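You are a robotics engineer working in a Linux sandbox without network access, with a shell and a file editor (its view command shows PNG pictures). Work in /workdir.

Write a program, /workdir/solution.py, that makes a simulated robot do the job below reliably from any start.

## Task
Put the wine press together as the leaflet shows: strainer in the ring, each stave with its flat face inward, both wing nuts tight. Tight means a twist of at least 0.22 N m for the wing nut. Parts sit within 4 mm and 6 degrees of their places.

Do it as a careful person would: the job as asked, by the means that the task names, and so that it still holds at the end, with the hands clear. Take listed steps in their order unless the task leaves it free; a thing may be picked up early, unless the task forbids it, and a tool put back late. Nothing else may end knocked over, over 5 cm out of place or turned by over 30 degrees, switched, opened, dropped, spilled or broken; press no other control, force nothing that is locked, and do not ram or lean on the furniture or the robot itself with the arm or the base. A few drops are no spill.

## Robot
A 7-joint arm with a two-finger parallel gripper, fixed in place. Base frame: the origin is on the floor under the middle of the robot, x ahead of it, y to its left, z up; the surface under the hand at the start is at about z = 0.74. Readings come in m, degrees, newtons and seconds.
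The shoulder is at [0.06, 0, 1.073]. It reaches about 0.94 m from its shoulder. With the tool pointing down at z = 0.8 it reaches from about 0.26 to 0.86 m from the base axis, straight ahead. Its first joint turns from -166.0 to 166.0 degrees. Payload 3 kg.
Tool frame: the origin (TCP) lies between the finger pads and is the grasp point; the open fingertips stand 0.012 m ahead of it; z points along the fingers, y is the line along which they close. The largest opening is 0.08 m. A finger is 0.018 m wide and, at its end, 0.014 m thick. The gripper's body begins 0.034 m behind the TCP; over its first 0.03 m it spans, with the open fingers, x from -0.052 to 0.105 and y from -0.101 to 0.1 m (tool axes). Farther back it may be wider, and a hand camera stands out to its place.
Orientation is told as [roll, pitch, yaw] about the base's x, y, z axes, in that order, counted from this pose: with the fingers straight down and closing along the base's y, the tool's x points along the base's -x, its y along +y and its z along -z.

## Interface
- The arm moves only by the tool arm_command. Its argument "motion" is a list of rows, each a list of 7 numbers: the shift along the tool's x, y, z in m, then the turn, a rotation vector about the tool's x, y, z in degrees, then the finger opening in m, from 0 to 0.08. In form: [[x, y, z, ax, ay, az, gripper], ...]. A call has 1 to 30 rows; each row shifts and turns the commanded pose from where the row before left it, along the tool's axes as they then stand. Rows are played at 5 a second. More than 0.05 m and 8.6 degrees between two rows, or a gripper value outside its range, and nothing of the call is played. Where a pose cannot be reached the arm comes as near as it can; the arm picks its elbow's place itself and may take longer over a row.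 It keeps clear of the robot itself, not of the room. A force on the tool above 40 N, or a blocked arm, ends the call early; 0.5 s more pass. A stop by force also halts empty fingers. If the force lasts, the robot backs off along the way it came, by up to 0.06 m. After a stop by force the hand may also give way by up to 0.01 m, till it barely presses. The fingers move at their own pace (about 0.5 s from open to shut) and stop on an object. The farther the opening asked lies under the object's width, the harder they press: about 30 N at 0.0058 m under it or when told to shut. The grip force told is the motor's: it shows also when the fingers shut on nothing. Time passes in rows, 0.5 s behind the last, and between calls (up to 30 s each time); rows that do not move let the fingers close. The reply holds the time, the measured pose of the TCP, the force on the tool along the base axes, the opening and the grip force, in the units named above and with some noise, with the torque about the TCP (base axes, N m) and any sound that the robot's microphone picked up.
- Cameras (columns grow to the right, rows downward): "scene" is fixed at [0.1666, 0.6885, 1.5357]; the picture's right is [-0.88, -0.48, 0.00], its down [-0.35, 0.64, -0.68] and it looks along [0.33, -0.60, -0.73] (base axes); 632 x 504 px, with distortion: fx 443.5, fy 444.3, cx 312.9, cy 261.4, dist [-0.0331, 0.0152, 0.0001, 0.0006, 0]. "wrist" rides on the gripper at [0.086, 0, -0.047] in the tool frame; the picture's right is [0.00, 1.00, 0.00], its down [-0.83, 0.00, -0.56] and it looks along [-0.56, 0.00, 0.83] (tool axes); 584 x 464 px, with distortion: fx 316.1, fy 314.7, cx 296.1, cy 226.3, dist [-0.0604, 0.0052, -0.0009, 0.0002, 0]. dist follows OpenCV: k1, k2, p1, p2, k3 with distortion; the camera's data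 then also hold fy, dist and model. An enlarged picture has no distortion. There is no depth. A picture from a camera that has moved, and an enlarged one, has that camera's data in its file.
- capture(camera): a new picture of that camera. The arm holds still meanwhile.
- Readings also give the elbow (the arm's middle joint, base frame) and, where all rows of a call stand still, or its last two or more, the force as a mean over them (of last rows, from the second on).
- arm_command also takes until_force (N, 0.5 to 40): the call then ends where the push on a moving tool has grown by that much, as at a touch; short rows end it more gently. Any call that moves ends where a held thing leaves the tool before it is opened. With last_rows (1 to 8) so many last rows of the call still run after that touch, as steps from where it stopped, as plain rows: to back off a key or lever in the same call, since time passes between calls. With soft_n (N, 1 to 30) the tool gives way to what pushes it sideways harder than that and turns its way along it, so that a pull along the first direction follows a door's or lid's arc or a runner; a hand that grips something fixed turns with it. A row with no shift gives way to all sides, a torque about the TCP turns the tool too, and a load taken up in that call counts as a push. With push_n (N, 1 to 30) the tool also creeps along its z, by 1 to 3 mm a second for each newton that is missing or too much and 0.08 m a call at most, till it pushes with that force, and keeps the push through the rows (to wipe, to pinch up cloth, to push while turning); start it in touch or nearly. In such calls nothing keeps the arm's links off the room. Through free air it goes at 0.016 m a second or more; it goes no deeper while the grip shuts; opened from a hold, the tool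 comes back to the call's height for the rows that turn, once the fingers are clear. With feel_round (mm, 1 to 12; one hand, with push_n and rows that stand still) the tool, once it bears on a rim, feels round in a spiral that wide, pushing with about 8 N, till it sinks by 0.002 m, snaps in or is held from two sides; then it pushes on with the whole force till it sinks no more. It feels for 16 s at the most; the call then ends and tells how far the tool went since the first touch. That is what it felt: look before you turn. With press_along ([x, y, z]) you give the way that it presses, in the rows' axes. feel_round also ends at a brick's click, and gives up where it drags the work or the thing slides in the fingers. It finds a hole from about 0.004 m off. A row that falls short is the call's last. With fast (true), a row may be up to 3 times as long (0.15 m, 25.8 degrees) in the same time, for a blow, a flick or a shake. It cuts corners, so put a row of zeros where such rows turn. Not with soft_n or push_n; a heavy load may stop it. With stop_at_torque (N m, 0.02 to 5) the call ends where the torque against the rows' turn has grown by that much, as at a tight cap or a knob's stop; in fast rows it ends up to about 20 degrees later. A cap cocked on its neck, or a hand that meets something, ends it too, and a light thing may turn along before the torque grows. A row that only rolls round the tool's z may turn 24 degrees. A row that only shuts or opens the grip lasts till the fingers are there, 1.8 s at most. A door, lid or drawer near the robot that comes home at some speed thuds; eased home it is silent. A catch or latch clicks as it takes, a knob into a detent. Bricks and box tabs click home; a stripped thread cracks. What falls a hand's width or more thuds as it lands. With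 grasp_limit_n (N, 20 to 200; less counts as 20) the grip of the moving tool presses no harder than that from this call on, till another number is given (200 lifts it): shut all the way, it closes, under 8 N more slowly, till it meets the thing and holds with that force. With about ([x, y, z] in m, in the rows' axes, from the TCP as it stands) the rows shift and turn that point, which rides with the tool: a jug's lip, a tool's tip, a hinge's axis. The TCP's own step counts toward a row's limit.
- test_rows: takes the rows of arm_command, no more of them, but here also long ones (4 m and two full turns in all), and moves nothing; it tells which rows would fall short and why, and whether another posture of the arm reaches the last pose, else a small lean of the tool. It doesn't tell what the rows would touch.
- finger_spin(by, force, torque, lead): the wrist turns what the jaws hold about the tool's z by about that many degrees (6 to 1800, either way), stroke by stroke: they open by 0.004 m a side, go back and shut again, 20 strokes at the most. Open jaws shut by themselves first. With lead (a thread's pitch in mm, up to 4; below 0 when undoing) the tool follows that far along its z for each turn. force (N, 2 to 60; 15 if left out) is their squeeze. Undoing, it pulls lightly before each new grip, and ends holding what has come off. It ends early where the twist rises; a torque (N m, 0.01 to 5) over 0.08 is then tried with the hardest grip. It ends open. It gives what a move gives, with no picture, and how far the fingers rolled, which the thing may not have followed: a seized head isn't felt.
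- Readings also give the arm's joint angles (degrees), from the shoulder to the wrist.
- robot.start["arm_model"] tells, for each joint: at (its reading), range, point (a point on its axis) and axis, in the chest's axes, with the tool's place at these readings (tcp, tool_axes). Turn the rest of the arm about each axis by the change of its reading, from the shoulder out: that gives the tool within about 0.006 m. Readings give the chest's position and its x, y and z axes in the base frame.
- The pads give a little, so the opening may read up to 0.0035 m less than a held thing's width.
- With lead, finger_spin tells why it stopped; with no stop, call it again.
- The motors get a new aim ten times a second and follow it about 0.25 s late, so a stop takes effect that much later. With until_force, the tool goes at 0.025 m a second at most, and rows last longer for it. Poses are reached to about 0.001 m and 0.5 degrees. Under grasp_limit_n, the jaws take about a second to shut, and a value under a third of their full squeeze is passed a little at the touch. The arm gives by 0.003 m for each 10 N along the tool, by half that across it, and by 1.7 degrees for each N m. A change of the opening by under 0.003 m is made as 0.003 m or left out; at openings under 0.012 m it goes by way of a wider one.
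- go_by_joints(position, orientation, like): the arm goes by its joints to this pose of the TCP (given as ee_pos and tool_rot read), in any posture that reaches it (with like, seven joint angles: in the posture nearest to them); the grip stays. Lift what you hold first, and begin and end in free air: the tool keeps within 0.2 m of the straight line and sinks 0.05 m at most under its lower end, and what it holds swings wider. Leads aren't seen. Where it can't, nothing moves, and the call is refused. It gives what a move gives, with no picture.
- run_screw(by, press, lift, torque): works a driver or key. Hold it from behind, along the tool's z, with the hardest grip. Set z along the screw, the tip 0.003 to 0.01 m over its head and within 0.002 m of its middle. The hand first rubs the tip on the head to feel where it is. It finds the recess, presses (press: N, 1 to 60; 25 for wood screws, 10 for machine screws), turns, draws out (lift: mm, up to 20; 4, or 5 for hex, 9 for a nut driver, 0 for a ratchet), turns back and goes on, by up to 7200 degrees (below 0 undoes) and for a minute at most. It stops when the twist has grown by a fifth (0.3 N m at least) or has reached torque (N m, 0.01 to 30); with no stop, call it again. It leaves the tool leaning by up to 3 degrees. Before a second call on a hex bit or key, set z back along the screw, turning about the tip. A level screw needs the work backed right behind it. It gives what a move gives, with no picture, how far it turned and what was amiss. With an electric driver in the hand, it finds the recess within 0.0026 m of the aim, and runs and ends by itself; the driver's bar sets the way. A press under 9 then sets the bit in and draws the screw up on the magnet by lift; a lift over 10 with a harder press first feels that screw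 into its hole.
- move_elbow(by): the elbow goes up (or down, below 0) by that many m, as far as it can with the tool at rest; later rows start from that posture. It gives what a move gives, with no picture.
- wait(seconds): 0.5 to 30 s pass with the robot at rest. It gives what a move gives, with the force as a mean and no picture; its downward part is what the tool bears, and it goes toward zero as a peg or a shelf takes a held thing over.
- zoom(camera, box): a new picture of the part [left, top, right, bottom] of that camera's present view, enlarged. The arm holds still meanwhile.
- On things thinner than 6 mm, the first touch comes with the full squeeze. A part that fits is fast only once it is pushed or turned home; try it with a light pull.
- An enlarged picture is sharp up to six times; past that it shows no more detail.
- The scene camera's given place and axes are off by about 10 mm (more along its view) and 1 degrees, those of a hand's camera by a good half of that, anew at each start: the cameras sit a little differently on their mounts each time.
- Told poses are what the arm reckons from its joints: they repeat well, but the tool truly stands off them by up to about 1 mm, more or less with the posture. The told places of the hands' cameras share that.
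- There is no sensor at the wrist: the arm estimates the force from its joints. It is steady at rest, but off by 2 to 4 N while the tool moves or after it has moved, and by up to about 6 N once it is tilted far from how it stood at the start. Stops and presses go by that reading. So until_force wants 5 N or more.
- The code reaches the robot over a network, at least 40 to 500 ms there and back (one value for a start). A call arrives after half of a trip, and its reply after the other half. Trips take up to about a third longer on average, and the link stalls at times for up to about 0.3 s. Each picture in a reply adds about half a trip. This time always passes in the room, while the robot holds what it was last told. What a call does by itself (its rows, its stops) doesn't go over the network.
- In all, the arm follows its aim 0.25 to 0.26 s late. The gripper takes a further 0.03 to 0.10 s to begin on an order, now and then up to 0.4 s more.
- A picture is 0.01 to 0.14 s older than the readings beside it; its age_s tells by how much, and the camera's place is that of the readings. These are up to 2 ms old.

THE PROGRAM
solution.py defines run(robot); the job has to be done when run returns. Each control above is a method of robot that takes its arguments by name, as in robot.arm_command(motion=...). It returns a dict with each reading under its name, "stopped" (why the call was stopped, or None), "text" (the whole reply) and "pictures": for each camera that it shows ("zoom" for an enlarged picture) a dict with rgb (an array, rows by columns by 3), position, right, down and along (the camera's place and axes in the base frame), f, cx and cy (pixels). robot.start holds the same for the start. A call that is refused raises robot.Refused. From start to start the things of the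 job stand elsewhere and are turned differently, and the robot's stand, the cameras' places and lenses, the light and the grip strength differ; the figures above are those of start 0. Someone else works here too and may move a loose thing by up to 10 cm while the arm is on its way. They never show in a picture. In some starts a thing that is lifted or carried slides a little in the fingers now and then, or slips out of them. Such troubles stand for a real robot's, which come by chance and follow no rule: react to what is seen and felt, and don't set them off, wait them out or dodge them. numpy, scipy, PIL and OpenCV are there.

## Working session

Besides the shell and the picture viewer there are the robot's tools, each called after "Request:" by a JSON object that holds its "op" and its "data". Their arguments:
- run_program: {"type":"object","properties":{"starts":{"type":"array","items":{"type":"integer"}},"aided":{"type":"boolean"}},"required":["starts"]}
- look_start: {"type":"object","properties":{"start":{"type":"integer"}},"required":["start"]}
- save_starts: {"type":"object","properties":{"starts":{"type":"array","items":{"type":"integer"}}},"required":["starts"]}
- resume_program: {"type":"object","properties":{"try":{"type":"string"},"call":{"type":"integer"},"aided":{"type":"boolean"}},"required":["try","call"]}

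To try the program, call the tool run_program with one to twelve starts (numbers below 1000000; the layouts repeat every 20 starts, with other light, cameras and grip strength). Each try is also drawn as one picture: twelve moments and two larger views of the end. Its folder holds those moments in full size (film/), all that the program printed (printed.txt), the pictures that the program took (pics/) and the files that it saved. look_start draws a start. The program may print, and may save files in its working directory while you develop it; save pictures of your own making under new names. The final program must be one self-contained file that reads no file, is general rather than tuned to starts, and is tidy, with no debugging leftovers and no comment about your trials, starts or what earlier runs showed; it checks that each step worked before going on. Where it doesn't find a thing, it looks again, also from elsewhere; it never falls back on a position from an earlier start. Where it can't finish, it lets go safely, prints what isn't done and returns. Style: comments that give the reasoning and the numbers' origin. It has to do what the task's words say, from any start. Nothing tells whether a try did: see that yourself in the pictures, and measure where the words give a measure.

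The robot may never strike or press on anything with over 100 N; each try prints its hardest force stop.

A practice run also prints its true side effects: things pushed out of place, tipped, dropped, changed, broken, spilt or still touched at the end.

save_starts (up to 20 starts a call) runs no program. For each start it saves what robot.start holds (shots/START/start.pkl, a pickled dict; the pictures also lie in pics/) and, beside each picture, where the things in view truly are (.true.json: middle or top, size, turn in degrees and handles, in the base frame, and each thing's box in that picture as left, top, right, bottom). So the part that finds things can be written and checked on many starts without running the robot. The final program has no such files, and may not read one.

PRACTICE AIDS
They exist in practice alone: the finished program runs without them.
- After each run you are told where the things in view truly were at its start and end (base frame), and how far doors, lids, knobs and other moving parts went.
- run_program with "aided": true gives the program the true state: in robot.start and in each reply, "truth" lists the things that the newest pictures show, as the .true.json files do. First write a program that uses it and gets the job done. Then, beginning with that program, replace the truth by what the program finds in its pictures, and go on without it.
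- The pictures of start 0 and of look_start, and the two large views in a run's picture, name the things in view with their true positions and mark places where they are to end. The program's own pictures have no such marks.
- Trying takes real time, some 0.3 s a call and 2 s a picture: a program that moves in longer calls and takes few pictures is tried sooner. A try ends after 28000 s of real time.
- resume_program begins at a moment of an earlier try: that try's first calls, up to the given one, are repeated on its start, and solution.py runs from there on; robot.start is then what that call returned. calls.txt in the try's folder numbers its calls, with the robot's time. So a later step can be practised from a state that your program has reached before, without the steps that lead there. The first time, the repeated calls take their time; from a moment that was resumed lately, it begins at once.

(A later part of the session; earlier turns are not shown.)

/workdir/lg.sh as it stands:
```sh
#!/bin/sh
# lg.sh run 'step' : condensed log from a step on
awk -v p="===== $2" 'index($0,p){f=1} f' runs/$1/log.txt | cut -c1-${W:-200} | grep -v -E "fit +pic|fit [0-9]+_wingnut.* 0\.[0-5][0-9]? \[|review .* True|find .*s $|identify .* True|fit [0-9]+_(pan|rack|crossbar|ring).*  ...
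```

```bash
cd /workdir; cat src/b_vision.py src/c_arm.py
```

```text
# --------------------------------------------------------------------------- vision

class Picture:
    """A picture with its camera's pose.  correction is what the calibration found wrong
    with the told pose, as a step in the camera's own axes."""

    def __init__(self, data, correction=(0,) * 6):
        u, _, v = np.linalg.svd(np.column_stack([data["right"], data["down"], data["along"]]))
        self.told = shift(*data["position"])
        self.told[:3, :3] = u @ v
        self.focal = np.array([data["f"], data.get("fy", data["f"])])
        self.centre = np.array([data["cx"], data["cy"]])
        self.dist = data.get("dist")
        self.size = np.array(data["rgb"].shape[1::-1])
        # Logarithms make steps of colour independent of the exposure; 16 keeps the grain
        # of dark places down.
        self.log = np.log(cv2.GaussianBlur(data["rgb"].astype(np.float32), (0, 0), 0.7) + 16)
        self.screen = []   # the hand, where it stands before the lens
        self.correct(correction)

    def correct(self, correction):
        self.pose = self.told @ step(correction)
        self.eye = at(self.pose)

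    def project(self, points):
        X = (np.asarray(points) - self.eye) @ self.pose[:3, :3]
        x = X[..., :2] / np.maximum(X[..., 2:], 1e-3)
        if self.dist is not None:
            k1, k2, p1, p2, _ = self.dist
            u, v = x[..., :1], x[..., 1:]
            r = np.minimum(u * u + v * v, 2.0)   # the polynomial is void outside the picture
            x = x * (1 + k1 * r + k2 * r * r) + np.concatenate(
                [2 * p1 * u * v + p2 * (r + 2 * u * u), p1 * (r + 2 * v * v) + 2 * p2 * u * v], -1).clip(-0.01, 0.01)
        return x * self.focal + self.centre

    def inside(self, pixels, margin=2):
        return np.all((pixels > margin) & (pixels < self.size - 1 - margin), axis=-1)

    def sample(self, pixels):
        grid = np.clip(pixels, -10, 5000).astype(np.float32)
        return cv2.remap(self.log, grid[..., 0], grid[..., 1], cv2.INTER_LINEAR, borderMode=cv2.BORDER_REPLICATE)

    def pixel_size(self, point):
        return norm(point - self.eye) / self.focal[0]


def chroma(log):
    """Red over green and green over blue."""
    return np.stack([log[..., 0] - log[..., 1], log[..., 1] - log[..., 2]], -1)


def material(name, tint):
    """How much a chroma, counted from the table's, is that of a material (0 to 1).  The red
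    paint lies near (0.7, -0.1), oak and the rack near (0.1, 0.25), and the grey of steel and
    card near (-0.17, -0.05)."""
    red, yellow = tint[..., 0], tint[..., 1]
    if name == "red":
        return np.clip((red - yellow - 0.15) / 0.2, 0, 1)
    if name == "wood":
        return np.clip((yellow - 0.1) / 0.12, 0, 1) * np.clip((0.5 - red) / 0.15, 0, 1)
    return np.clip((-red - 0.04) / 0.07, 0, 1) * np.clip((0.16 - yellow) / 0.08, 0, 1)


def flat_view(picture, centre, reach, cell):
    """The colours on a level square round centre, where it is seen, and the cells' places."""
    span = np.arange(-int(reach / cell), int(reach / cell) + 1) * cell
    points = np.stack([*np.meshgrid(span, span), np.zeros((len(span),) * 2)], -1) + centre
    pixels = picture.project(points)
    seen = picture.inside(pixels)
    if picture.screen:
        seen[seen] = ~hidden(points[seen], picture.eye, picture.screen)
    return picture.sample(pixels), seen, points


class Stencil:
    """What a thing looks like from above: its material inside its section at some height, and
    none in a band round that.  period is the turn after which the section repeats, and within
    the body blind it may look like anything."""

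    def __init__(self, body, height, colour, period, blind=(), cell=0.003):
        self.height, self.colour = height, colour
        size = max(norm(apply(pose @ inv(shape.pose), shape.surface(0.01))[:, :2]).max() for shape, pose in body)
        self.cell = min(cell, size / 16)
        self.reach = size + 5 * self.cell
        self.yaws = np.arange(0, period, np.degrees(2.5 * self.cell / size)) if period else [0.0]
        span = np.arange(-int(self.reach / self.cell), int(self.reach / self.cell) + 1) * self.cell
        grid = np.stack([*np.meshgrid(span, span), np.full((len(span),) * 2, height)], -1)
        self.kernels = []
        for yaw in self.yaws:
            turned = apply(turn(z=-yaw), grid)
            d = np.where(distance(turned, blind) < 0, np.inf, distance(turned, body)) / self.cell
            inner, band = d < 0, (d > 2) & (d < 5)
            self.kernels.append((inner / inner.sum() - band / band.sum()).astype(np.float32))

    def matches(self, picture, table_chroma, centre, radius, count=3):
        """The best (score, pose) within radius of a point of the table; 1 is a perfect score."""
        colours, seen, points = flat_view(picture, centre + UP * self.height, radius + self.reach, self.cell)
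        # What is out of sight speaks neither for nor against a match.
        found = np.where(seen, material(self.colour, chroma(colours) - table_chroma), 0.3).astype(np.float32)
        scores = np.array([cv2.filter2D(found, -1, kernel) for kernel in self.kernels])
        best, which = scores.max(0), scores.argmax(0)
        best[norm(points[..., :2] - centre[:2]) > radius] = -1
        out = []
        for _ in range(count):
            index = np.unravel_index(best.argmax(), best.shape)
            out.append((float(best[index]), level([*points[index][:2], centre[2]], self.yaws[which[index]])))
            best[norm(points - points[index]) < 0.7 * self.reach] = -1
        return out


FAINTEST_EDGE = 0.04   # change of log colour per pixel; the grain of the wood stays under it
FEWEST_POINTS = 12     # of an outline; fewer would fit anywhere


def contrast(change):
    """The size of a step of log colour.  Shadows change all channels alike, so chroma counts extra."""
    return np.hypot(norm(change), 2 * norm(chroma(change)))


class Edges:
    """The edges of a body that a picture should show: points, and their normals in the picture."""

    def __init__(self, picture, body, others=()):
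        self.picture = picture
        spacing = 7 * picture.pixel_size(at(body[0][1]))
        rows = []
        for shape, pose in body:
            if shape.edges:
                local = shape.outline(apply(inv(pose), picture.eye), spacing)
                rows.append(np.c_[apply(pose, local[:, :3]), local[:, 3:] @ pose[:3, :3].T])
        points, tangents = np.hsplit(np.vstack(rows), 2)
        pixels = picture.project(points)
        along = picture.project(points + 1e-4 * tangents) - pixels
        # An edge that points at the camera shows too little of itself.
        keep = picture.inside(pixels, 4) & (norm(along) > 0.25e-4 / picture.pixel_size(points))
        keep[keep] = ~hidden(points[keep], picture.eye, [*body, *others, *picture.screen])
        self.points, self.pixels = points[keep], pixels[keep]
        self.along = along[keep] / norm(along[keep])[:, None]
        self.normals = self.along[:, ::-1] * [1, -1]

    def strengths(self, reach):
        """Offsets along the normals, in half pixels, and the step of colour at each."""
        offsets = np.arange(-2 * int(reach) - 3, 2 * int(reach) + 4) / 2
        across = self.pixels[:, None] + offsets[:, None] * self.normals[:, None]
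        colours = sum(self.picture.sample(across + k * self.along[:, None]) for k in (-2, 0, 2)) / 3
        return offsets[1:-1], contrast(colours[:, 2:] - colours[:, :-2])

    def nearest(self, reach):
        """The offset of the clearest step near each point, and whether there is one."""
        offsets, g = self.strengths(reach)
        peak = (g[:, 1:-1] >= g[:, :-2]) & (g[:, 1:-1] >= g[:, 2:])
        i = np.argmax(np.sqrt(g[:, 1:-1]) * peak * np.exp(-0.5 * (offsets[1:-1] / reach) ** 2), 1) + 1
        k = np.arange(len(g))
        before, top, after = g[k, i - 1], g[k, i], g[k, i + 1]
        fine = np.clip((before - after) / (before - 2 * top + after - 1e-9), -1, 1) / 4
        return offsets[i] + fine, peak[k, i - 1] & (top > FAINTEST_EDGE)

    def borne_out(self):
        """For each point, whether the picture shows a step within 0.35 mm or a pixel of it."""
        limit = max(1.0, 0.00035 / self.picture.pixel_size(self.points[0]))
        offsets, found = self.nearest(2.5 * limit)
        return found & (np.abs(offsets) < limit)

    def slopes(self, frame, spread):
        """How far the points move along their normals for a hundredth of each spread, per spread."""
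        columns = []
        for d in np.diag(spread)[spread > 0]:
            there = self.picture.project(apply(frame @ step(d / 100) @ inv(frame), self.points))
            columns.append(100 * ((there - self.pixels) * self.normals).sum(1))
        return np.column_stack(columns)


def best_guess(views, frame, spread, width):
    """Try a cloud of motions, narrowed round the best again and again, and return the one that
    lays most points of the views' edges on steps of colour."""
    slopes = np.vstack([edges.slopes(frame, spread) for edges in views])
    reach = min(60.0, 2 * width * np.percentile(norm(slopes), 90) + 3)
    offsets, g = zip(*(edges.strengths(reach) for edges in views))
    offsets, g = offsets[0], np.vstack(g)
    g = (g / (g + 2 * FAINTEST_EDGE)).astype(np.float32)
    random = np.random.default_rng(0)
    dof, rows = slopes.shape[1], np.arange(len(g))
    parents = np.zeros((1, dof))
    while True:
        blur = 0.2 * width * np.median(norm(slopes))
        cloud = parents[random.integers(len(parents), size=1200)] + width * random.normal(size=(1200, dof))
        cloud = np.vstack([parents, cloud])
        wide = cv2.dilate(g, np.ones((1, 2 * int(blur) + 1)))
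        wide = cv2.GaussianBlur(wide, (0, 1), max(blur, 0.5), sigmaY=0.01)
        index = np.clip(np.rint(2 * (cloud @ slopes.T - offsets[0])), 0, len(offsets) - 1).astype(int)
        score = wide[rows, index].mean(1) - 0.002 * (cloud ** 2).sum(1)
        parents = cloud[np.argsort(-score)[:20]]
        if blur < 0.4:
            return parents[0]
        width *= 0.4


def fit(pictures, body, frame, spread, others=()):
    """The motion that lays a body's edges on the pictures, and the agreement then: the share of
    its visible edges that they show.

    spread says how far the body may be off: a shift and a turn in the axes of frame, with
    zeros for what is known."""
    spread = np.array(spread, float)
    total = np.zeros(np.count_nonzero(spread))

    def motion():
        d = np.zeros(6)
        d[spread > 0] = total * spread[spread > 0]
        return frame @ step(d) @ inv(frame)

    def views():
        seen = [Edges(picture, moved(body, motion()), others) for picture in pictures]
        return [edges for edges in seen if len(edges.points) >= FEWEST_POINTS]

    for width in (1.0, 0.3):
        if seen := views():
            total = total + best_guess(seen, frame, spread, width)
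    for reach in (3.0, 2.0, 1.5):
        if not (seen := views()):
            return np.eye(4), 0.0
        offsets, found = np.hstack([edges.nearest(reach) for edges in seen])
        slopes = np.vstack([edges.slopes(frame, spread) for edges in seen])[found > 0]
        offsets, change = offsets[found > 0], np.zeros(len(total))
        for _ in range(5):   # least squares that gives little weight to far points
            weighted = slopes.T / (1 + (3 * (offsets - slopes @ change) / reach) ** 2)
            change = np.linalg.solve(weighted @ slopes + 2 * np.eye(len(total)), weighted @ offsets - 2 * total)
        total = total + change
    borne = [edges.borne_out() for edges in views()]
    return motion(), float(np.concatenate(borne).mean()) if borne else 0.0


def solve_camera(pictures, shapes, poses, height):
    """The camera's correction and the pose of a level thing, from pictures of it in which it seemed
    to have the given poses.  height is what is told of the table."""
    marks = []
    for picture, pose in zip(pictures, poses):
        edges = Edges(picture, place(shapes, pose))
        offsets, found = edges.nearest(2)
        pixels = edges.pixels + offsets[:, None] * edges.normals
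        marks.append((apply(inv(pose), edges.points[found]), pixels[found], edges.normals[found]))
    guess = level([*at(poses[0])[:2], height], yaw_of(poses[0]))
    # Likely sizes: the mount's error as the robot's data give it, the thing's pose, and what
    # the arm's own reckoning is off by in each view.
    scale = np.r_[0.005, 0.005, 0.01, [0.7] * 3, 0.01, 0.01, 0.002, 0, 0, 5, [0.0004] * 3 * len(pictures)]

    def misses(x, weigh):
        values, out = x * scale, [x]
        for picture, (points, pixels, normals), wander in zip(pictures, marks, values[12:].reshape(-1, 3)):
            picture.correct(values[:6])
            there = picture.project(apply(guess @ step(values[6:12]), points) + wander)
            out.append(weigh(((there - pixels) * normals).sum(1)))
        return np.concatenate(out)

    # Plain squares lead near from afar; after that, stray points are given less weight.
    near = least_squares(misses, np.zeros(len(scale)), args=[np.asarray]).x
    best = least_squares(misses, near, args=[np.arctan]).x * scale
    return best[:6], guess @ step(best[6:12]), np.abs(best[12:]).max()


# ------------------------------------------------------------------------------ arm

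class Trouble(Exception):
    """A step did not work out."""


class Stuck(Trouble):
    """There is no way to do a step as things lie."""


ROW_SHIFT, ROW_TURN = 0.045, 8.0   # a little under what a row may do
# A stop at 40 N acts 0.3 s late, and the arm gives by 0.3 mm a newton.  So at 0.04 m a second even
# something unforeseen is met with 80 N at the most.
ROW_SINK = 0.008
SHOULDER = np.array([0.06, 0.0, 1.073])
WRIST, WRIST_OFFSET = 0.207, 0.088   # of the last joint: behind the TCP, and off the forearm's end
UPPER_ARM, FOREARM = 0.3266, 0.3928   # from joint to joint
FOREARM_KINK = 12.1   # between that line and the axis about which the forearm rolls
STRETCH = 0.215, 0.714   # from the shoulder to the forearm's end, with the elbow folded and straight
# With z along that axis and y along the wrist's hinge, round which the forearm reaches on its left.
FOREARM_SHAPES = [Tube(0, 0.053, -0.055, 0.13, pose=SIDEWAYS),
                  Prism([(0, -0.13), (0, -0.045), (-0.24, 0.055), (-0.3, 0.055), (-0.3, -0.06)], -0.05, 0.05,
                        pose=turn(y=-90))]
LANDING = 0.003   # the arm ignores the last millimetre of an aim, unless a longer row leads there


def between(A, B, share):
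    T = A @ turn(*(share * as_step(inv(A) @ B)[3:]))
    T[:3, 3] = at(A) + share * (at(B) - at(A))
    return T


def line(A, B, pace=ROW_SHIFT):
    """Poses from A to B, one for each row."""
    d = as_step(inv(A) @ B)
    n = int(np.ceil(max(norm(d[:3]) / pace, norm(d[3:]) / ROW_TURN, 1)))
    return [between(A, B, (i + 1) / n) for i in range(n)]


def polar(T):
    """Bearing, radius and height of a tool pose from the shoulder, then its yaw and its lean as
    counted from that bearing.  The last joint allows yaws from -119 to 209 degrees."""
    d, ahead, back = at(T) - SHOULDER, -T[:3, 0], -T[:3, 2]
    way = bearing(d)
    yaw = bearing(ahead - (back + UP) * ahead[2] / max(1 + back[2], 1e-9))   # with the lean taken out
    lean = np.degrees(np.arccos(np.clip(back[2], -1, 1))) * heading(bearing(back) + 90 - way)
    return np.array([way, np.hypot(d[0], d[1]), d[2], wrap(yaw - way - 45) + 45, lean[0], lean[1]])


def from_polar(p):
    return level(SHOULDER, p[0]) @ shift(p[1], 0, p[2]) @ turn(p[4], p[5]) @ turn(z=p[3]) @ turn(y=180)


def arc(A, B):
    """Poses from A to B round the robot's base, which is the way the joints like to go."""
    a, b = polar(A), polar(B)
    for n in itertools.count(1):
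        poses = [from_polar(a + (b - a) * i / n) for i in range(n + 1)]
        if all(len(line(*pair)) == 1 for pair in zip(poses, poses[1:])):
            return poses[1:]


def posture(tool):
    """With the whole arm in one plane: its stretch, the bend of the wrist and the turn of the last joint."""
    x, y, z = (at(tool) - SHOULDER) @ tool[:3, :3]
    end = np.array([z - WRIST, np.hypot(x, y) - WRIST_OFFSET])
    length = norm(end)
    cosine = (length ** 2 + FOREARM ** 2 - UPPER_ARM ** 2) / (2 * length * FOREARM)
    bend = bearing(end) - np.degrees(np.arccos(np.clip(cosine, -1, 1))) - FOREARM_KINK
    return length, bend, wrap(bearing([-x, y]) + 45) - 45


def forearm(tool):
    """The forearm as a body, in that same posture."""
    outward = bearing((at(tool) - SHOULDER) @ tool[:3, :3])
    return place(FOREARM_SHAPES, tool @ turn(z=outward) @ shift(-WRIST_OFFSET, 0, -WRIST) @ turn(y=posture(tool)[1]))


def strain(tool):
    """A cost for leaning and for coming near the ends of the arm's range; beyond them it is infinite.
    The wrist bends back to -33 degrees, but the elbow swings out before that."""
    (length, bend, spin), (*_, yaw, lean_x, lean_y) = posture(tool), polar(tool)
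    slack = min((length - STRETCH[0]) / 0.06, (STRETCH[1] - length) / 0.03, (bend + 18) / 25,
                (165 - abs(yaw - 45)) / 25, (170 - abs(spin + 45)) / 25)
    return 10 * max(0, 1 - slack) ** 2 + 0.1 * np.hypot(lean_x, lean_y) if slack > 0 else np.inf


def turning(A, B):
    """About how many degrees the tool turns on the way from A to B."""
    return norm((polar(A) - polar(B))[3:])


def raised(tool, height):
    """The pose at another height, drawn toward the shoulder where the arm would not reach it."""
    tool = shift(z=height - tool[2, 3]) @ tool
    while posture(tool)[0] > STRETCH[1]:
        tool = shift(*-0.002 * heading(polar(tool)[0])) @ tool
    return tool


def drawn_in(tool, radius):
    """The pose with the same turn and height, no farther out than a radius."""
    way, out, *_ = polar(tool)
    return shift(*min(0, radius - out) * heading(way)) @ tool


class Arm:
    """Moves the tool by poses of the base frame, and takes wrist pictures."""

    def __init__(self, robot):
        self.robot = robot
        self.bias = np.zeros(3)          # from the told tool to the frame of the wrist pictures
        self.correction = np.zeros(6)
        self.opening = 0.08
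        self.note(robot.start)
        self.aim = self.pose             # the commanded pose, which the rows count from
        self.mount = inv(self.pose) @ Picture(robot.start["pictures"]["wrist"]).told
        self.lens = Picture(robot.start["pictures"]["wrist"])

    def note(self, reply):
        self.reply = reply
        self.pose = shift(*(np.array(reply["ee_pos"]) + self.bias))
        self.pose[:3, :3] = Rotation.from_euler("xyz", reply["tool_rot"], degrees=True).as_matrix()
        self.pose = self.pose @ turn(y=180)
        self.width = reply["gripper_width"]
        self.force = np.array(reply["contact_force"])

    def rows(self, poses):
        return [[*map(float, as_step(inv(A) @ B)), float(self.opening)] for A, B in zip([self.aim, *poses], poses)]

    def play(self, poses, **options):
        """Go through the poses; False if the call was stopped on the way."""
        for first in range(0, len(poses), 30):
            part = poses[first:first + 30]
            self.note(self.robot.arm_command(motion=self.rows(part), **options))
            # The arm gives by up to 0.4 mm a newton; what is more than that was out of reach.
            miss = as_step(inv(part[-1]) @ self.pose)
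            if self.reply["stopped"] or norm(miss[:3]) > 0.008 + 0.0004 * norm(self.force) or norm(miss[3:]) > 3:
                self.aim = self.pose
                return False
            self.aim = part[-1]
        return True

    def reaches(self, poses):
        few = poses[::-1][::1 + len(poses) // 30][::-1]
        try:
            return "would fall short" not in self.robot.test_rows(motion=self.rows(few))
        except self.robot.Refused:
            return False

    def follow(self, poses, must=True):
        """Go through free air.  False if that is out of reach, unless it must not be."""
        poses = [self.aim, *poses]
        last = norm(at(poses[-1]) - at(poses[-2]))
        if last > 2 * LANDING:
            poses.insert(-1, between(poses[-2], poses[-1], 1 - LANDING / last))
        arrived = self.play(poses[1:])
        if not arrived and (must or self.reply["stopped"]):
            raise Trouble(f"the arm did not get to its aim ({self.reply['stopped'] or 'out of reach'})")
        # Rounding in the rows adds up, and a load makes the arm sag; half of what is seen
        # of both is taken into the aim, the other half being noise.
        self.aim = between(self.aim, self.pose, 0.5)
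        return arrived

    def go(self, *poses, pace=ROW_SHIFT):
        self.follow([p for A, B in zip([self.aim, *poses], poses) for p in line(A, B, pace)])

    def feel(self, pose, force=6.0):
        """Go slowly toward a pose; True if the tool met something on the way.  The force reading
        wanders by a few newtons, so a touch counts only if it comes again at once."""
        while True:
            start = at(self.aim)
            way = line(self.aim, pose, LANDING if norm(at(pose) - start) < 0.03 else 0.005)
            if self.play(way, until_force=force):
                return False
            if norm(at(pose) - start) - norm(at(pose) - at(self.pose)) < 0.0012:
                return True

    def grip(self, opening, limit=200):
        self.opening = opening
        self.play([self.aim], grasp_limit_n=limit)
        # A thing that shifts between the closing fingers ends the call early.
        any(self.play([self.aim, self.aim]) for _ in range(3))

    def rest(self):
        """Let the arm settle: a picture may be older than the readings by a seventh of a second."""
        self.play([self.aim, self.aim])

    def is_twisted(self):
        """The arm picks its elbow's place itself, and in time it wanders to the side, toward the
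        things on the table and the ends of the joints."""
        joints, wrist = self.reply["joint angles"], apply(self.pose, [0, 0, -WRIST]) - SHOULDER
        sideways = (np.array(self.reply["elbow"]) - SHOULDER) @ heading(bearing(wrist) + 90)
        return abs(sideways) > 0.1 or max(abs(joints[0] - bearing(wrist)), abs(joints[2])) > 45

    def untwist(self, goal):
        """Go to a pose by the joints, with the elbow up.  The tool may sink by 0.05 m on the way."""
        way, _, _, yaw, *_ = polar(goal)
        orientation = Rotation.from_matrix((goal @ turn(y=180))[:3, :3]).as_euler("xyz", degrees=True)
        self.note(self.robot.go_by_joints(position=(at(goal) - self.bias).tolist(), orientation=orientation.tolist(),
                                          like=[float(way), 0, 0, 110, 0, 70, float(-yaw)]))
        self.aim = self.pose

    def match_frames(self, pictures):
        """The told places of tool and camera differ by the mount, which turns with the tool, and
        by a millimetre or so that does not.  Pictures at several turns tell the two apart."""
        turns = np.vstack([np.c_[np.eye(3), picture.tool[:3, :3]] for picture in pictures])
        gaps = np.concatenate([at(picture.told) - at(picture.tool) for picture in pictures])
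        bias, self.mount[:3, 3] = np.split(np.linalg.lstsq(turns, gaps)[0], 2)
        self.bias = self.bias + bias
        self.pose, self.aim = shift(*bias) @ self.pose, shift(*bias) @ self.aim

    def view(self, target, yaw, pitch, height, sight=(0, 0, 1)):
        """The tool pose at some height that has a point on a line of sight, given in the camera's axes."""
        eye = hand_down([0, 0, height], yaw, pitch) @ self.mount
        ray = eye[:3, :3] @ sight
        seen = at(eye) + ray * (target[2] - eye[2, 3]) / min(ray[2], -0.1)
        return hand_down(target - seen + UP * height, yaw, pitch)

    def picture(self, points=None):
        """A wrist picture, enlarged so that it just shows the points."""
        if points is None:
            data = self.robot.capture(camera="wrist")["pictures"]["wrist"]
        else:
            self.lens.told = self.pose @ self.mount
            self.lens.correct(self.correction)
            pixels, size = self.lens.project(points).clip(0, self.lens.size), self.lens.size
            # Past six times an enlargement shows no more detail.
            half = size / 2 * np.clip((np.ptp(pixels, axis=0) / size).max(), 1 / 6, 0.98)
            middle = np.clip((pixels.min(0) + pixels.max(0)) / 2, half, size - half)
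            data = self.robot.zoom(camera="wrist", box=[int(v) for v in (*(middle - half), *(middle + half))])
            data = data["pictures"]["zoom"]
        picture = Picture(data, self.correction)
        picture.tool = self.pose
        picture.screen = place(hand_shapes(self.width)[:4], self.pose)
        return picture
```

```bash
cd /workdir; cat dev/dbg.py dev/e5.py dev/lib.py dev/ed.py dev/sim.py; for s in 43 44 45 50; do echo "== $s"; cat runs/038_start$s/printed.txt | cut -c1-200 | tail -20; done
```

```text
# ---- development only
import pickle, time, traceback
np.set_printoptions(precision=4,suppress=True,linewidth=200)
SHOTS=[]; LOG=open('log.txt','w'); CUR={}
def log(*t):
    a=CUR.get('arm'); print(f"{a.reply['time']:6.1f}" if a else '',*t,file=LOG,flush=True)
def rgb(pic): return np.clip(np.exp(pic.log)-16,0,255).astype(np.uint8)[:,:,::-1].copy()
def draw(pic,body,others=(),im=None,col=None):
    im=rgb(pic) if im is None else im
    if not body: return im
    e=Edges(pic,body,others)
    if len(e.points)==0: return im
    limit=max(1.0,0.00035/pic.pixel_size(e.points[0]));o,f=e.nearest(2.5*limit)
    for u,ok in zip(e.pixels,f&(abs(o)<limit)): cv2.circle(im,tuple((u*16).astype(int)),18,col or ((0,255,0) if ok else (255,0,255)),-1,cv2.LINE_AA,4)
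    return im
def snap(name,pic,body=(),others=()):
    n=f'{len(SHOTS):03d}_{name.replace(" ","")}'; cv2.imwrite(n+'.jpg',draw(pic,body,others),[1,85]);SHOTS.append(name); return n
def state(a):
    l=a.reply; return f"p {at(a.pose)} pol {polar(a.pose)[3:].round(0)} F {l['contact_force']} T {l['ft_torque']} w {l['gripper_width']} {(l['stopped'] or '')[:50]}"
def say(a,*t): log(*t,'|',state(a))
def P(T): return f'[{at(T).round(4)} yaw {yaw_of(T):.1f} lean {lean_of(T):.1f}]'
def D(A,B):
    d=as_step(inv(A)@B); return f'{((at(B)-at(A))*1e3).round(1)}{d[3:].round(1)}'
def wrapm(cls,name,after):
    f=getattr(cls,name)
    def g(self,*a,**k):
        t=time.time()
        try: r=f(self,*a,**k)
        except Trouble as e: log('!!',name,e); raise
        after(self,r,time.time()-t,*a,**k); return r
    setattr(cls,name,g)
_init=Arm.__init__
def _i(self,robot): _init(self,robot); CUR['arm']=self
Arm.__init__=_i
_pic=Arm.picture
def _p(self,points=None):
    p=_pic(self,points); CUR['n']=CUR.get('n',0)+1; p.n=CUR['n']; return p
Arm.picture=_p
FITS=[]
def _fit(self,r,dt,part,pose,spread,picture,*more,frame=None):
    others=bodies(self.known(*self.family(part)))+(moved(bodies(self.family(part)[1:]),r[1]@inv(part.pose)) if part.pose is not None else [])
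    if len(more)==3 and r[0]<.5: return
    n=snap(part.name,picture,place(part.shapes,r[1]),others) if not more or r[0]>.55 else ''
    FITS.append((picture.n,part.name,r[1],r[0],self.arm.correction,self.arm.pose,self.arm.width,part is self.held,[(o.name,o.pose) for o in self.known(part)]))
    log('  fit',n,'pic',picture.n,'HELD' if part is self.held else '',round(r[0],2),D(pose,r[1]),P(r[1]))
wrapm(Bench,'fitted',_fit)
wrapm(Bench,'choose',lambda s,r,dt,*a,**k: log('  choose',f'{dt:.1f}s cost {r[0]:.0f} open {r[1]:.3f}',[polar(l[-1])[[1,3,4,5]].round(2).tolist() for l in r[2]]))
wrapm(Arm,'feel',lambda s,r,dt,pose,*a,**k: say(s,'  feel',r,'left',((at(pose)-at(s.pose))*1e3).round(1)))
wrapm(Arm,'grip',lambda s,r,dt,o,*a: say(s,'  grip',o,s.reply['finger_force']))
wrapm(Arm,'untwist',lambda s,r,dt,g: say(s,'  UNTWIST',D(g,s.pose),s.reply['joint angles']))
for _n in ('lay_out','scan','identify','set_down','crank','tighten','see_nut','thread_takes','recover','find','take','bring','set_in','let_go','calibrate','survey','count_staves','press','inspect','review'):
    for _c in (Bench,Handler,Retriever,NutFitter,Job):
        if _n in _c.__dict__: wrapm(_c,_n,lambda s,r,dt,*a,_n=_n,**k: log(_n,getattr(a[0],'name','') if a else '',f'{dt:.0f}s',r if _n in('identify','inspect','review','crank','tighten','see_nut','thread_takes') else ''))
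def dump(): pickle.dump(FITS,open('fits.pkl','wb'))
_play=Arm.play
def _pl(self,poses,**k):
    r=_play(self,poses,**k)
    if not r and not (k.get('until_force')==6): say(self,'  STOP',len(poses),k)
    if 'heard' in self.reply['text'] or 'sound' in self.reply['text']: log('  SOUND',[l for l in self.reply['text'].split('\n') if 'heard' in l or 'sound' in l])
    return r
Arm.play=_pl

_steps=Job.steps
def _s(self):
    def logged(name,action):
        def go():
            log('=====',name,self.setbacks)
            if self.setbacks>5 or self.arm.reply["time"]>3300: raise RuntimeError('dev abort')
            action()
        return name,go
    return [logged(*s) for s in _steps(self) if not any(s[0].startswith(k) for k in SKIP)]
Job.steps=_s
_run=run
SKIP=()
def run(robot):
    t=time.time()
    try: _run(robot)
    except Exception: print(traceback.format_exc()[-900:])
    dump(); print('real',round(time.time()-t))
import glob,pickle,json,sys,os
sys.path.insert(0,'/workdir')
from mont import mont
for f in sorted(glob.glob('/workdir/src/[a-y]_*.py')): exec(compile(open(f).read(),f,'exec'))
np.set_printoptions(precision=4,suppress=True,linewidth=200)
def rgb(pic): return np.clip(np.exp(pic.log)-16,0,255).astype(np.uint8)[:,:,::-1].copy()
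def draw(pic,body,others=(),im=None,col=None):
    im=rgb(pic) if im is None else im; e=Edges(pic,body,others)
    if len(e.points)==0: return im
    limit=max(1.0,0.00035/pic.pixel_size(e.points[0]));o,f=e.nearest(2.5*limit)
    for u,ok in zip(e.pixels,f&(abs(o)<limit)): cv2.circle(im,tuple((u*16).astype(int)),18,col or ((0,255,0) if ok else (255,0,255)),-1,cv2.LINE_AA,4)
    return im
def loadpic(path,corr=None):
    d=json.load(open(path[:-4]+'.json'));d['rgb']=cv2.imread(path)[:,:,::-1]; return Picture(d,corr)
SH={'pan':PAN,'ring':RING,'strainer':STRAINER,'rack':RACK,'hoop':HOOP,'crossbar':CROSSBAR,'wing nut':NUT,'stave':STAVE,'stud':STUD}
class Run:
    def __init__(s,name):
        s.dir=glob.glob(f'/workdir/runs/{name}*')[0]; s.fits=pickle.load(open(s.dir+'/fits.pkl','rb'))
        s.files=[f for f in sorted(glob.glob(s.dir+'/pics/*.png'),key=lambda f:int(f.split('/')[-1].split('_')[0])) if '/000_' not in f and 'scene' not in f]
    def get(s,n,name=None):
        f=[f for f in s.fits if f[0]==n and name in(None,f[1])][-1]
        pic=loadpic(s.files[n-1],f[4]); pic.screen=place(hand_shapes(f[6])[:4],f[5]); pic.tool=f[5]
        return pic,f[2],[i for nm,T in f[8] for i in place(SH[nm],T)]
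import os
os.chdir('/workdir')
def sub(f,a,b):
    s=open(f).read(); assert s.count(a)>=1,(f,a); open(f,'w').write(s.replace(a,b,1))
def span(f,a,b,new):
    s=open(f).read(); i=s.index(a); j=s.index(b,i) if b else len(s); open(f,'w').write(s[:i]+new+s[j:])
A,B,C,D,E_,S,F,G=['src/'+n for n in ('a_geometry.py','b_vision.py','c_arm.py','d_bench.py','e_handler.py','f_strays.py','g_nuts.py','h_job.py')]
from lib import *
import time
class FA(Arm):
    def __init__(s,pose,width):
        s.pose=s.aim=pose; s.width=width; s.opening=.03; s.asked=0
        s.mount=np.eye(4); s.mount[:3,:3]=np.array([[0,1,0],[-.83,0,-.56],[-.56,0,.83]]).T; s.mount[:3,3]=.086,0,-.047
    def reaches(s,p): s.asked+=1; return True
def state(run,n,name):
    """Job as it stood at a fit; returns job, part"""
    R=Run(run); f=[f for f in R.fits if f[0]==n and f[1]==name][-1]
    j=Job(FA(f[5],f[6])); pool=j.loose+j.staves+j.studs
    def give(nm,T):
        p=next(p for p in pool if p.name==nm and p.pose is None); p.pose=T; return p
    part=give(name,f[2])
    for nm,T in f[8]: give(nm,T)
    j.table=j.pan.pose[2,3]
    ps=[loadpic(x,np.zeros(6)) for x in R.files[:4]]
    from t4 import screen
    [screen(p) for p in ps]; views=[(p,p.eye*[1,1,0]+[0,0,.74]) for p in ps[:3]]
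    j.tint=np.median(np.vstack([(lambda c,s,_:chroma(c[s]))(*flat_view(p,s,.15,.01)) for p,s in views]),0)
    j.map_table(views,bearing(ps[1].eye-SHOULDER)); j.look_at=lambda *a:None; j.arm.picture=lambda:ps[3]; j.map_stands(ps[:3]); del j.look_at,j.arm.picture
    return j,part
class Done(Exception): pass
def plan(j,f,*a):
    ch=j.choose
    def c(o,*b):
        o=list(o); t=time.time()
        try: r=ch(o,*b)
        except Stuck: print('  stuck',len(o),round(time.time()-t,1)); raise Done
        print('  options',len(o),round(time.time()-t,1),'s cost',round(r[0]),'open',r[1],[polar(l[-1])[[1,3,4,5]].round(2).tolist() for l in r[2]]); j.last=r; raise Done
    j.choose=c
    try: f(*a)
    except Done: pass
    del j.choose
== 43
wing nut 2: no pose of the hand is both in reach and clear
wing nut 2: no pose of the hand is both in reach and clear
Traceback (most recent call last):
  File "solution.py", line 2295, in run
    try: _run(robot)
         ~~~~^^^^^^^
  File "solution.py", line 2213, in run
    undone = list(itertools.dropwhile(lambda step: job.persist(*step), job.steps()))
  File "solution.py", line 2213, in <lambda>
    undone = list(itertools.dropwhile(lambda step: job.persist(*step), job.steps()))
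                                                   ~~~~~~~~~~~^^^^^^^
  File "solution.py", line 2192, in persist
    action()
    ~~~~~~^^
  File "solution.py", line 2286, in go
    if self.setbacks>5 or self.arm.reply["time"]>3300: raise RuntimeError('dev abort')
                                                       ^^^^^^^^^^^^^^^^^^^^^^^^^^^^^^^
RuntimeError: dev abort

real 2027
== 44
wing nut 2: no pose of the hand is both in reach and clear
wing nut 2: no pose of the hand is both in reach and clear
Traceback (most recent call last):
  File "solution.py", line 2295, in run
    try: _run(robot)
         ~~~~^^^^^^^
  File "solution.py", line 2213, in run
    undone = list(itertools.dropwhile(lambda step: job.persist(*step), job.steps()))
  File "solution.py", line 2213, in <lambda>
    undone = list(itertools.dropwhile(lambda step: job.persist(*step), job.steps()))
                                                   ~~~~~~~~~~~^^^^^^^
  File "solution.py", line 2192, in persist
    action()
    ~~~~~~^^
  File "solution.py", line 2286, in go
    if self.setbacks>5 or self.arm.reply["time"]>3300: raise RuntimeError('dev abort')
                                                       ^^^^^^^^^^^^^^^^^^^^^^^^^^^^^^^
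RuntimeError: dev abort

real 2100
== 45
ring: no pose of the hand is both in reach and clear
ring: no pose of the hand is both in reach and clear
Traceback (most recent call last):
  File "solution.py", line 2295, in run
    try: _run(robot)
         ~~~~^^^^^^^
  File "solution.py", line 2213, in run
    undone = list(itertools.dropwhile(lambda step: job.persist(*step), job.steps()))
  File "solution.py", line 2213, in <lambda>
    undone = list(itertools.dropwhile(lambda step: job.persist(*step), job.steps()))
                                                   ~~~~~~~~~~~^^^^^^^
  File "solution.py", line 2192, in persist
    action()
    ~~~~~~^^
  File "solution.py", line 2286, in go
    if self.setbacks>5 or self.arm.reply["time"]>3300: raise RuntimeError('dev abort')
                                                       ^^^^^^^^^^^^^^^^^^^^^^^^^^^^^^^
RuntimeError: dev abort

real 476
== 50
The wine press is assembled.
real 1922
```

View /workdir/runs/038_start50/film.png

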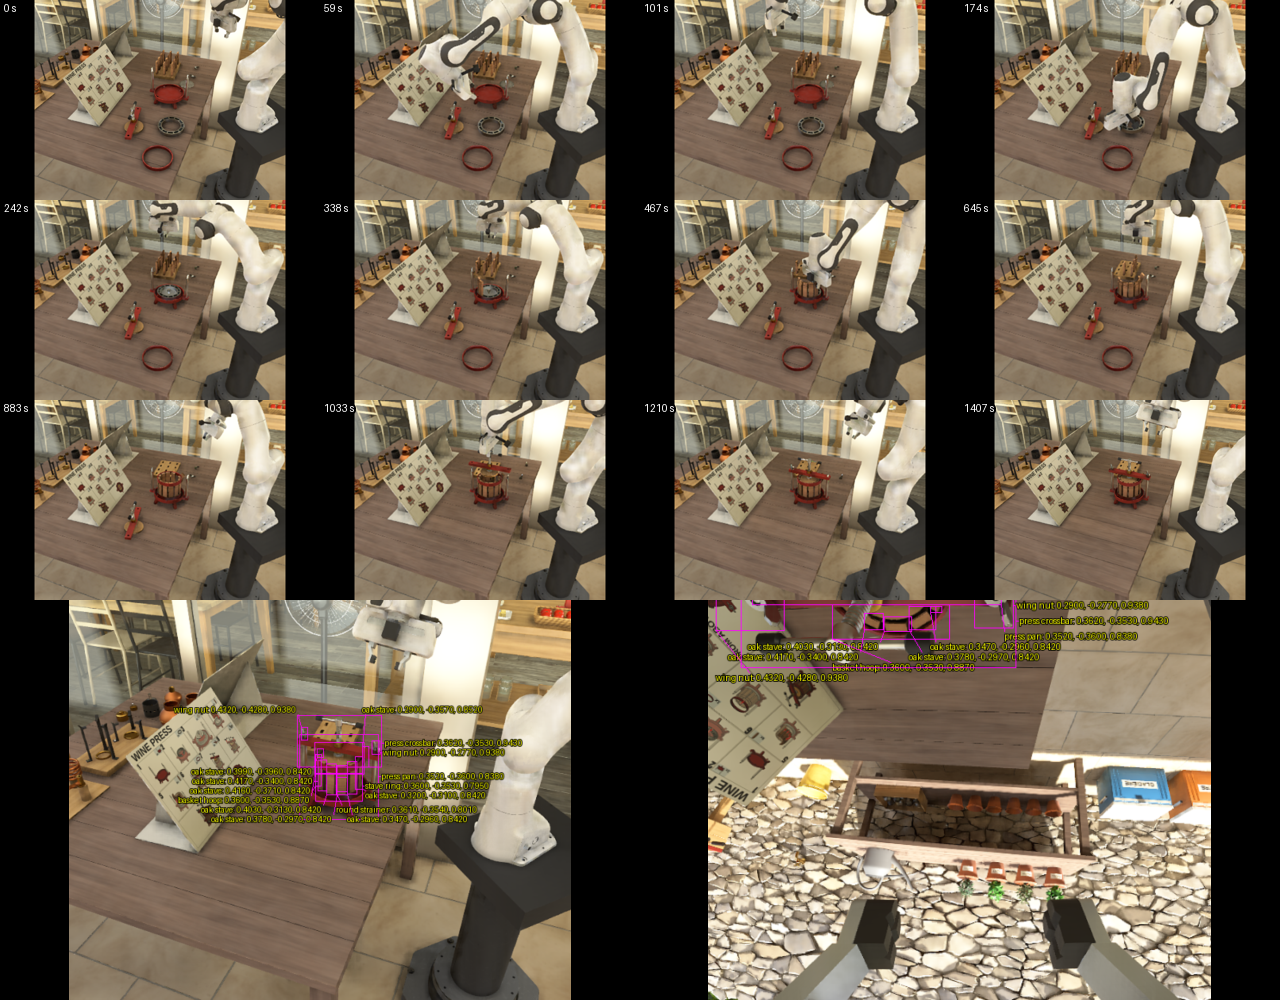

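```bash
cd /workdir; grep -n -E "=====|inspect|!!|press " runs/038_start50/log.txt | cut -c1-160 | head -70
```

```text
1:   0.0 ===== finding the parts 0
172: 151.6 ===== drawing the pan into reach 0
173: 151.6 ===== ring 0
201: 194.8 inspect ring 2s (array([-0.0002, -0.0006,  0.0006]), np.float64(0.13886379125979134))
202: 194.8 ===== strainer 0
233: 236.8 inspect strainer 1s (array([ 0.0008, -0.0014, -0.0009]), np.float64(0.9300820907167744))
234: 236.8 ===== stave 1 0
285: 287.3 inspect stave 2s (array([-0.0001,  0.0006, -0.0007]), np.float64(0.9305891832491889))
286: 287.3 ===== stave 2 0
338: 332.4 inspect stave 2s (array([-0.0008,  0.0004,  0.    ]), np.float64(0.6564509900916726))
339: 332.4 ===== stave 3 0
377: 382.7 inspect stave 2s (array([-0.0006, -0.0002,  0.0003]), np.float64(0.6496127161160038))
378: 382.7 ===== stave 4 0
430: 426.6 inspect stave 2s (array([-0.0001, -0.0004,  0.0003]), np.float64(0.7791021375825109))
431: 426.6 ===== stave 5 0
474: 472.6 inspect stave 2s (array([ 0.0004,  0.    , -0.0001]), np.float64(0.7239911899399706))
475: 472.6 ===== stave 6 0
526: 515.0 inspect stave 2s (array([ 0.0002, -0.001 ,  0.0002]), np.float64(0.8241803053482843))
527: 515.0 ===== stave 7 0
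579: 558.7 inspect stave 2s (array([-0.0001, -0.0004,  0.0001]), np.float64(1.0182881179661487))
580: 558.7 ===== stave 8 0
690: 631.8 inspect stave 2s (array([0.0005, 0.001 , 0.0036]), np.float64(2.2885646190219293))
694: 639.5 press  4s 
697: 641.4 inspect stave 2s (array([0.0009, 0.0005, 0.0018]), np.float64(0.8951751093423993))
698: 641.4 ===== stave 9 0
770: 695.2 inspect stave 2s (array([0.0003, 0.    , 0.0002]), np.float64(1.114873985949126))
771: 695.2 ===== stave 10 0
811: 745.4 inspect stave 2s (array([-0.0005,  0.0013, -0.0001]), np.float64(1.2940179368887683))
812: 745.4 ===== stave 11 0
852: 790.7 inspect stave 2s (array([-0.0007,  0.    , -0.001 ]), np.float64(0.9589744095743272))
853: 790.7 ===== stave 12 0
890: 833.8 inspect stave 2s (array([-0.0003,  0.0006,  0.0003]), np.float64(0.37506295751923124))
891: 833.8 ===== hoop 0
936: 874.6 inspect hoop 2s (array([ 0.0001, -0.0006, -0.0001]), np.float64(0.22914816751276207))
937: 874.6 ===== laying out a wing nut 0
1041: 942.4 ===== laying out a wing nut 0
1145: 999.7 ===== crossbar 0
1187:1044.0 inspect crossbar 2s (array([0.0005, 0.0001, 0.0007]), np.float64(0.45108752912089767))
1188:1044.0 ===== wing nut 1 0
1348:1206.6 ===== wing nut 2 0
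```

```bash
cd /workdir; W=190 ./lg.sh 038_start45 "ring 0" | head -90
```

```text
 164.6 ===== ring 0
 164.6   choose 1.6s cost 2 open 0.035 [[0.46, -72.43, -0.0, -0.0], [0.48, -51.01, -0.0, -0.0]]
 184.7   feel False left [ 0.1 -0.3 -0. ] | p [0.4748 0.2023 0.7624] pol [-72.   0.  -0.] F [1.0, 0.2, -0.1] T [-0.2, 0.15, 0.08] w 0.0344 
 186.9   grip 0.0 37.1 | p [0.4746 0.2022 0.7622] pol [-72.  -0.  -0.] F [0.9, -0.2, 0.1] T [-0.27, 0.23, 0.09] w 0.0209 
 188.5 take ring 16s 
 188.5   choose 0.8s cost 2 open 0.027 [[0.48, -50.93, -0.0, -0.0]]
 193.4 bring  10s 
 193.4 bring  10s 
 202.2   feel False left [0.4 0.  0. ] | p [0.5354 0.0019 0.8325] pol [-49.  -2.   0.] F [0.5, 0.5, -3.0] T [-0.03, -0.26, 0.03] w 0.0199 
 207.7   feel False left [-0.   0.2 -1.2] | p [0.5353 0.0027 0.8187] pol [-48.  -2.   0.] F [1.2, 1.3, -0.8] T [-0.39, 0.21, -0.18] w 0.0199 
 208.8 set_in  28s 
 212.4   grip 0.028 0.1 | p [0.5349 0.0029 0.8175] pol [-48.  -2.  -0.] F [0.8, 0.1, -0.5] T [-0.14, -0.02, -0.11] w 0.0279 
 213.9 let_go  3s 
 216.3 inspect ring 2s (array([0.0002, 0.0001, 0.0003]), np.float64(5.126138788499279))
 219.3 recover  1s 
 219.3 ===== ring 1
 219.3 !! choose no pose of the hand is both in reach and clear
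 219.3 !! take no pose of the hand is both in reach and clear
 219.3 !! choose no pose of the hand is both in reach and clear
 219.3 !! take no pose of the hand is both in reach and clear
 219.3 !! set_down no pose of the hand is both in reach and clear
 222.1 recover  1s 
 222.1 ===== ring 2
 222.1 !! choose no pose of the hand is both in reach and clear
 222.1 !! take no pose of the hand is both in reach and clear
 222.1 !! choose no pose of the hand is both in reach and clear
 222.1 !! take no pose of the hand is both in reach and clear
 222.1 !! set_down no pose of the hand is both in reach and clear
 224.7 recover  1s 
 224.7 ===== ring 3
 224.7 !! choose no pose of the hand is both in reach and clear
 224.7 !! take no pose of the hand is both in reach and clear
 224.7 !! choose no pose of the hand is both in reach and clear
 224.7 !! take no pose of the hand is both in reach and clear
 224.7 !! set_down no pose of the hand is both in reach and clear
 226.8 recover  1s 
 226.8 ===== ring 4
 226.8 !! choose no pose of the hand is both in reach and clear
 226.8 !! take no pose of the hand is both in reach and clear
 226.8 !! choose no pose of the hand is both in reach and clear
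 226.8 !! take no pose of the hand is both in reach and clear
 226.8 !! set_down no pose of the hand is both in reach and clear
 229.1 recover  1s 
 229.1 ===== ring 5
 229.1 !! choose no pose of the hand is both in reach and clear
 229.1 !! take no pose of the hand is both in reach and clear
 229.1 !! choose no pose of the hand is both in reach and clear
 229.1 !! take no pose of the hand is both in reach and clear
 229.1 !! set_down no pose of the hand is both in reach and clear
 231.2 recover  1s 
 231.2 ===== ring 6
```

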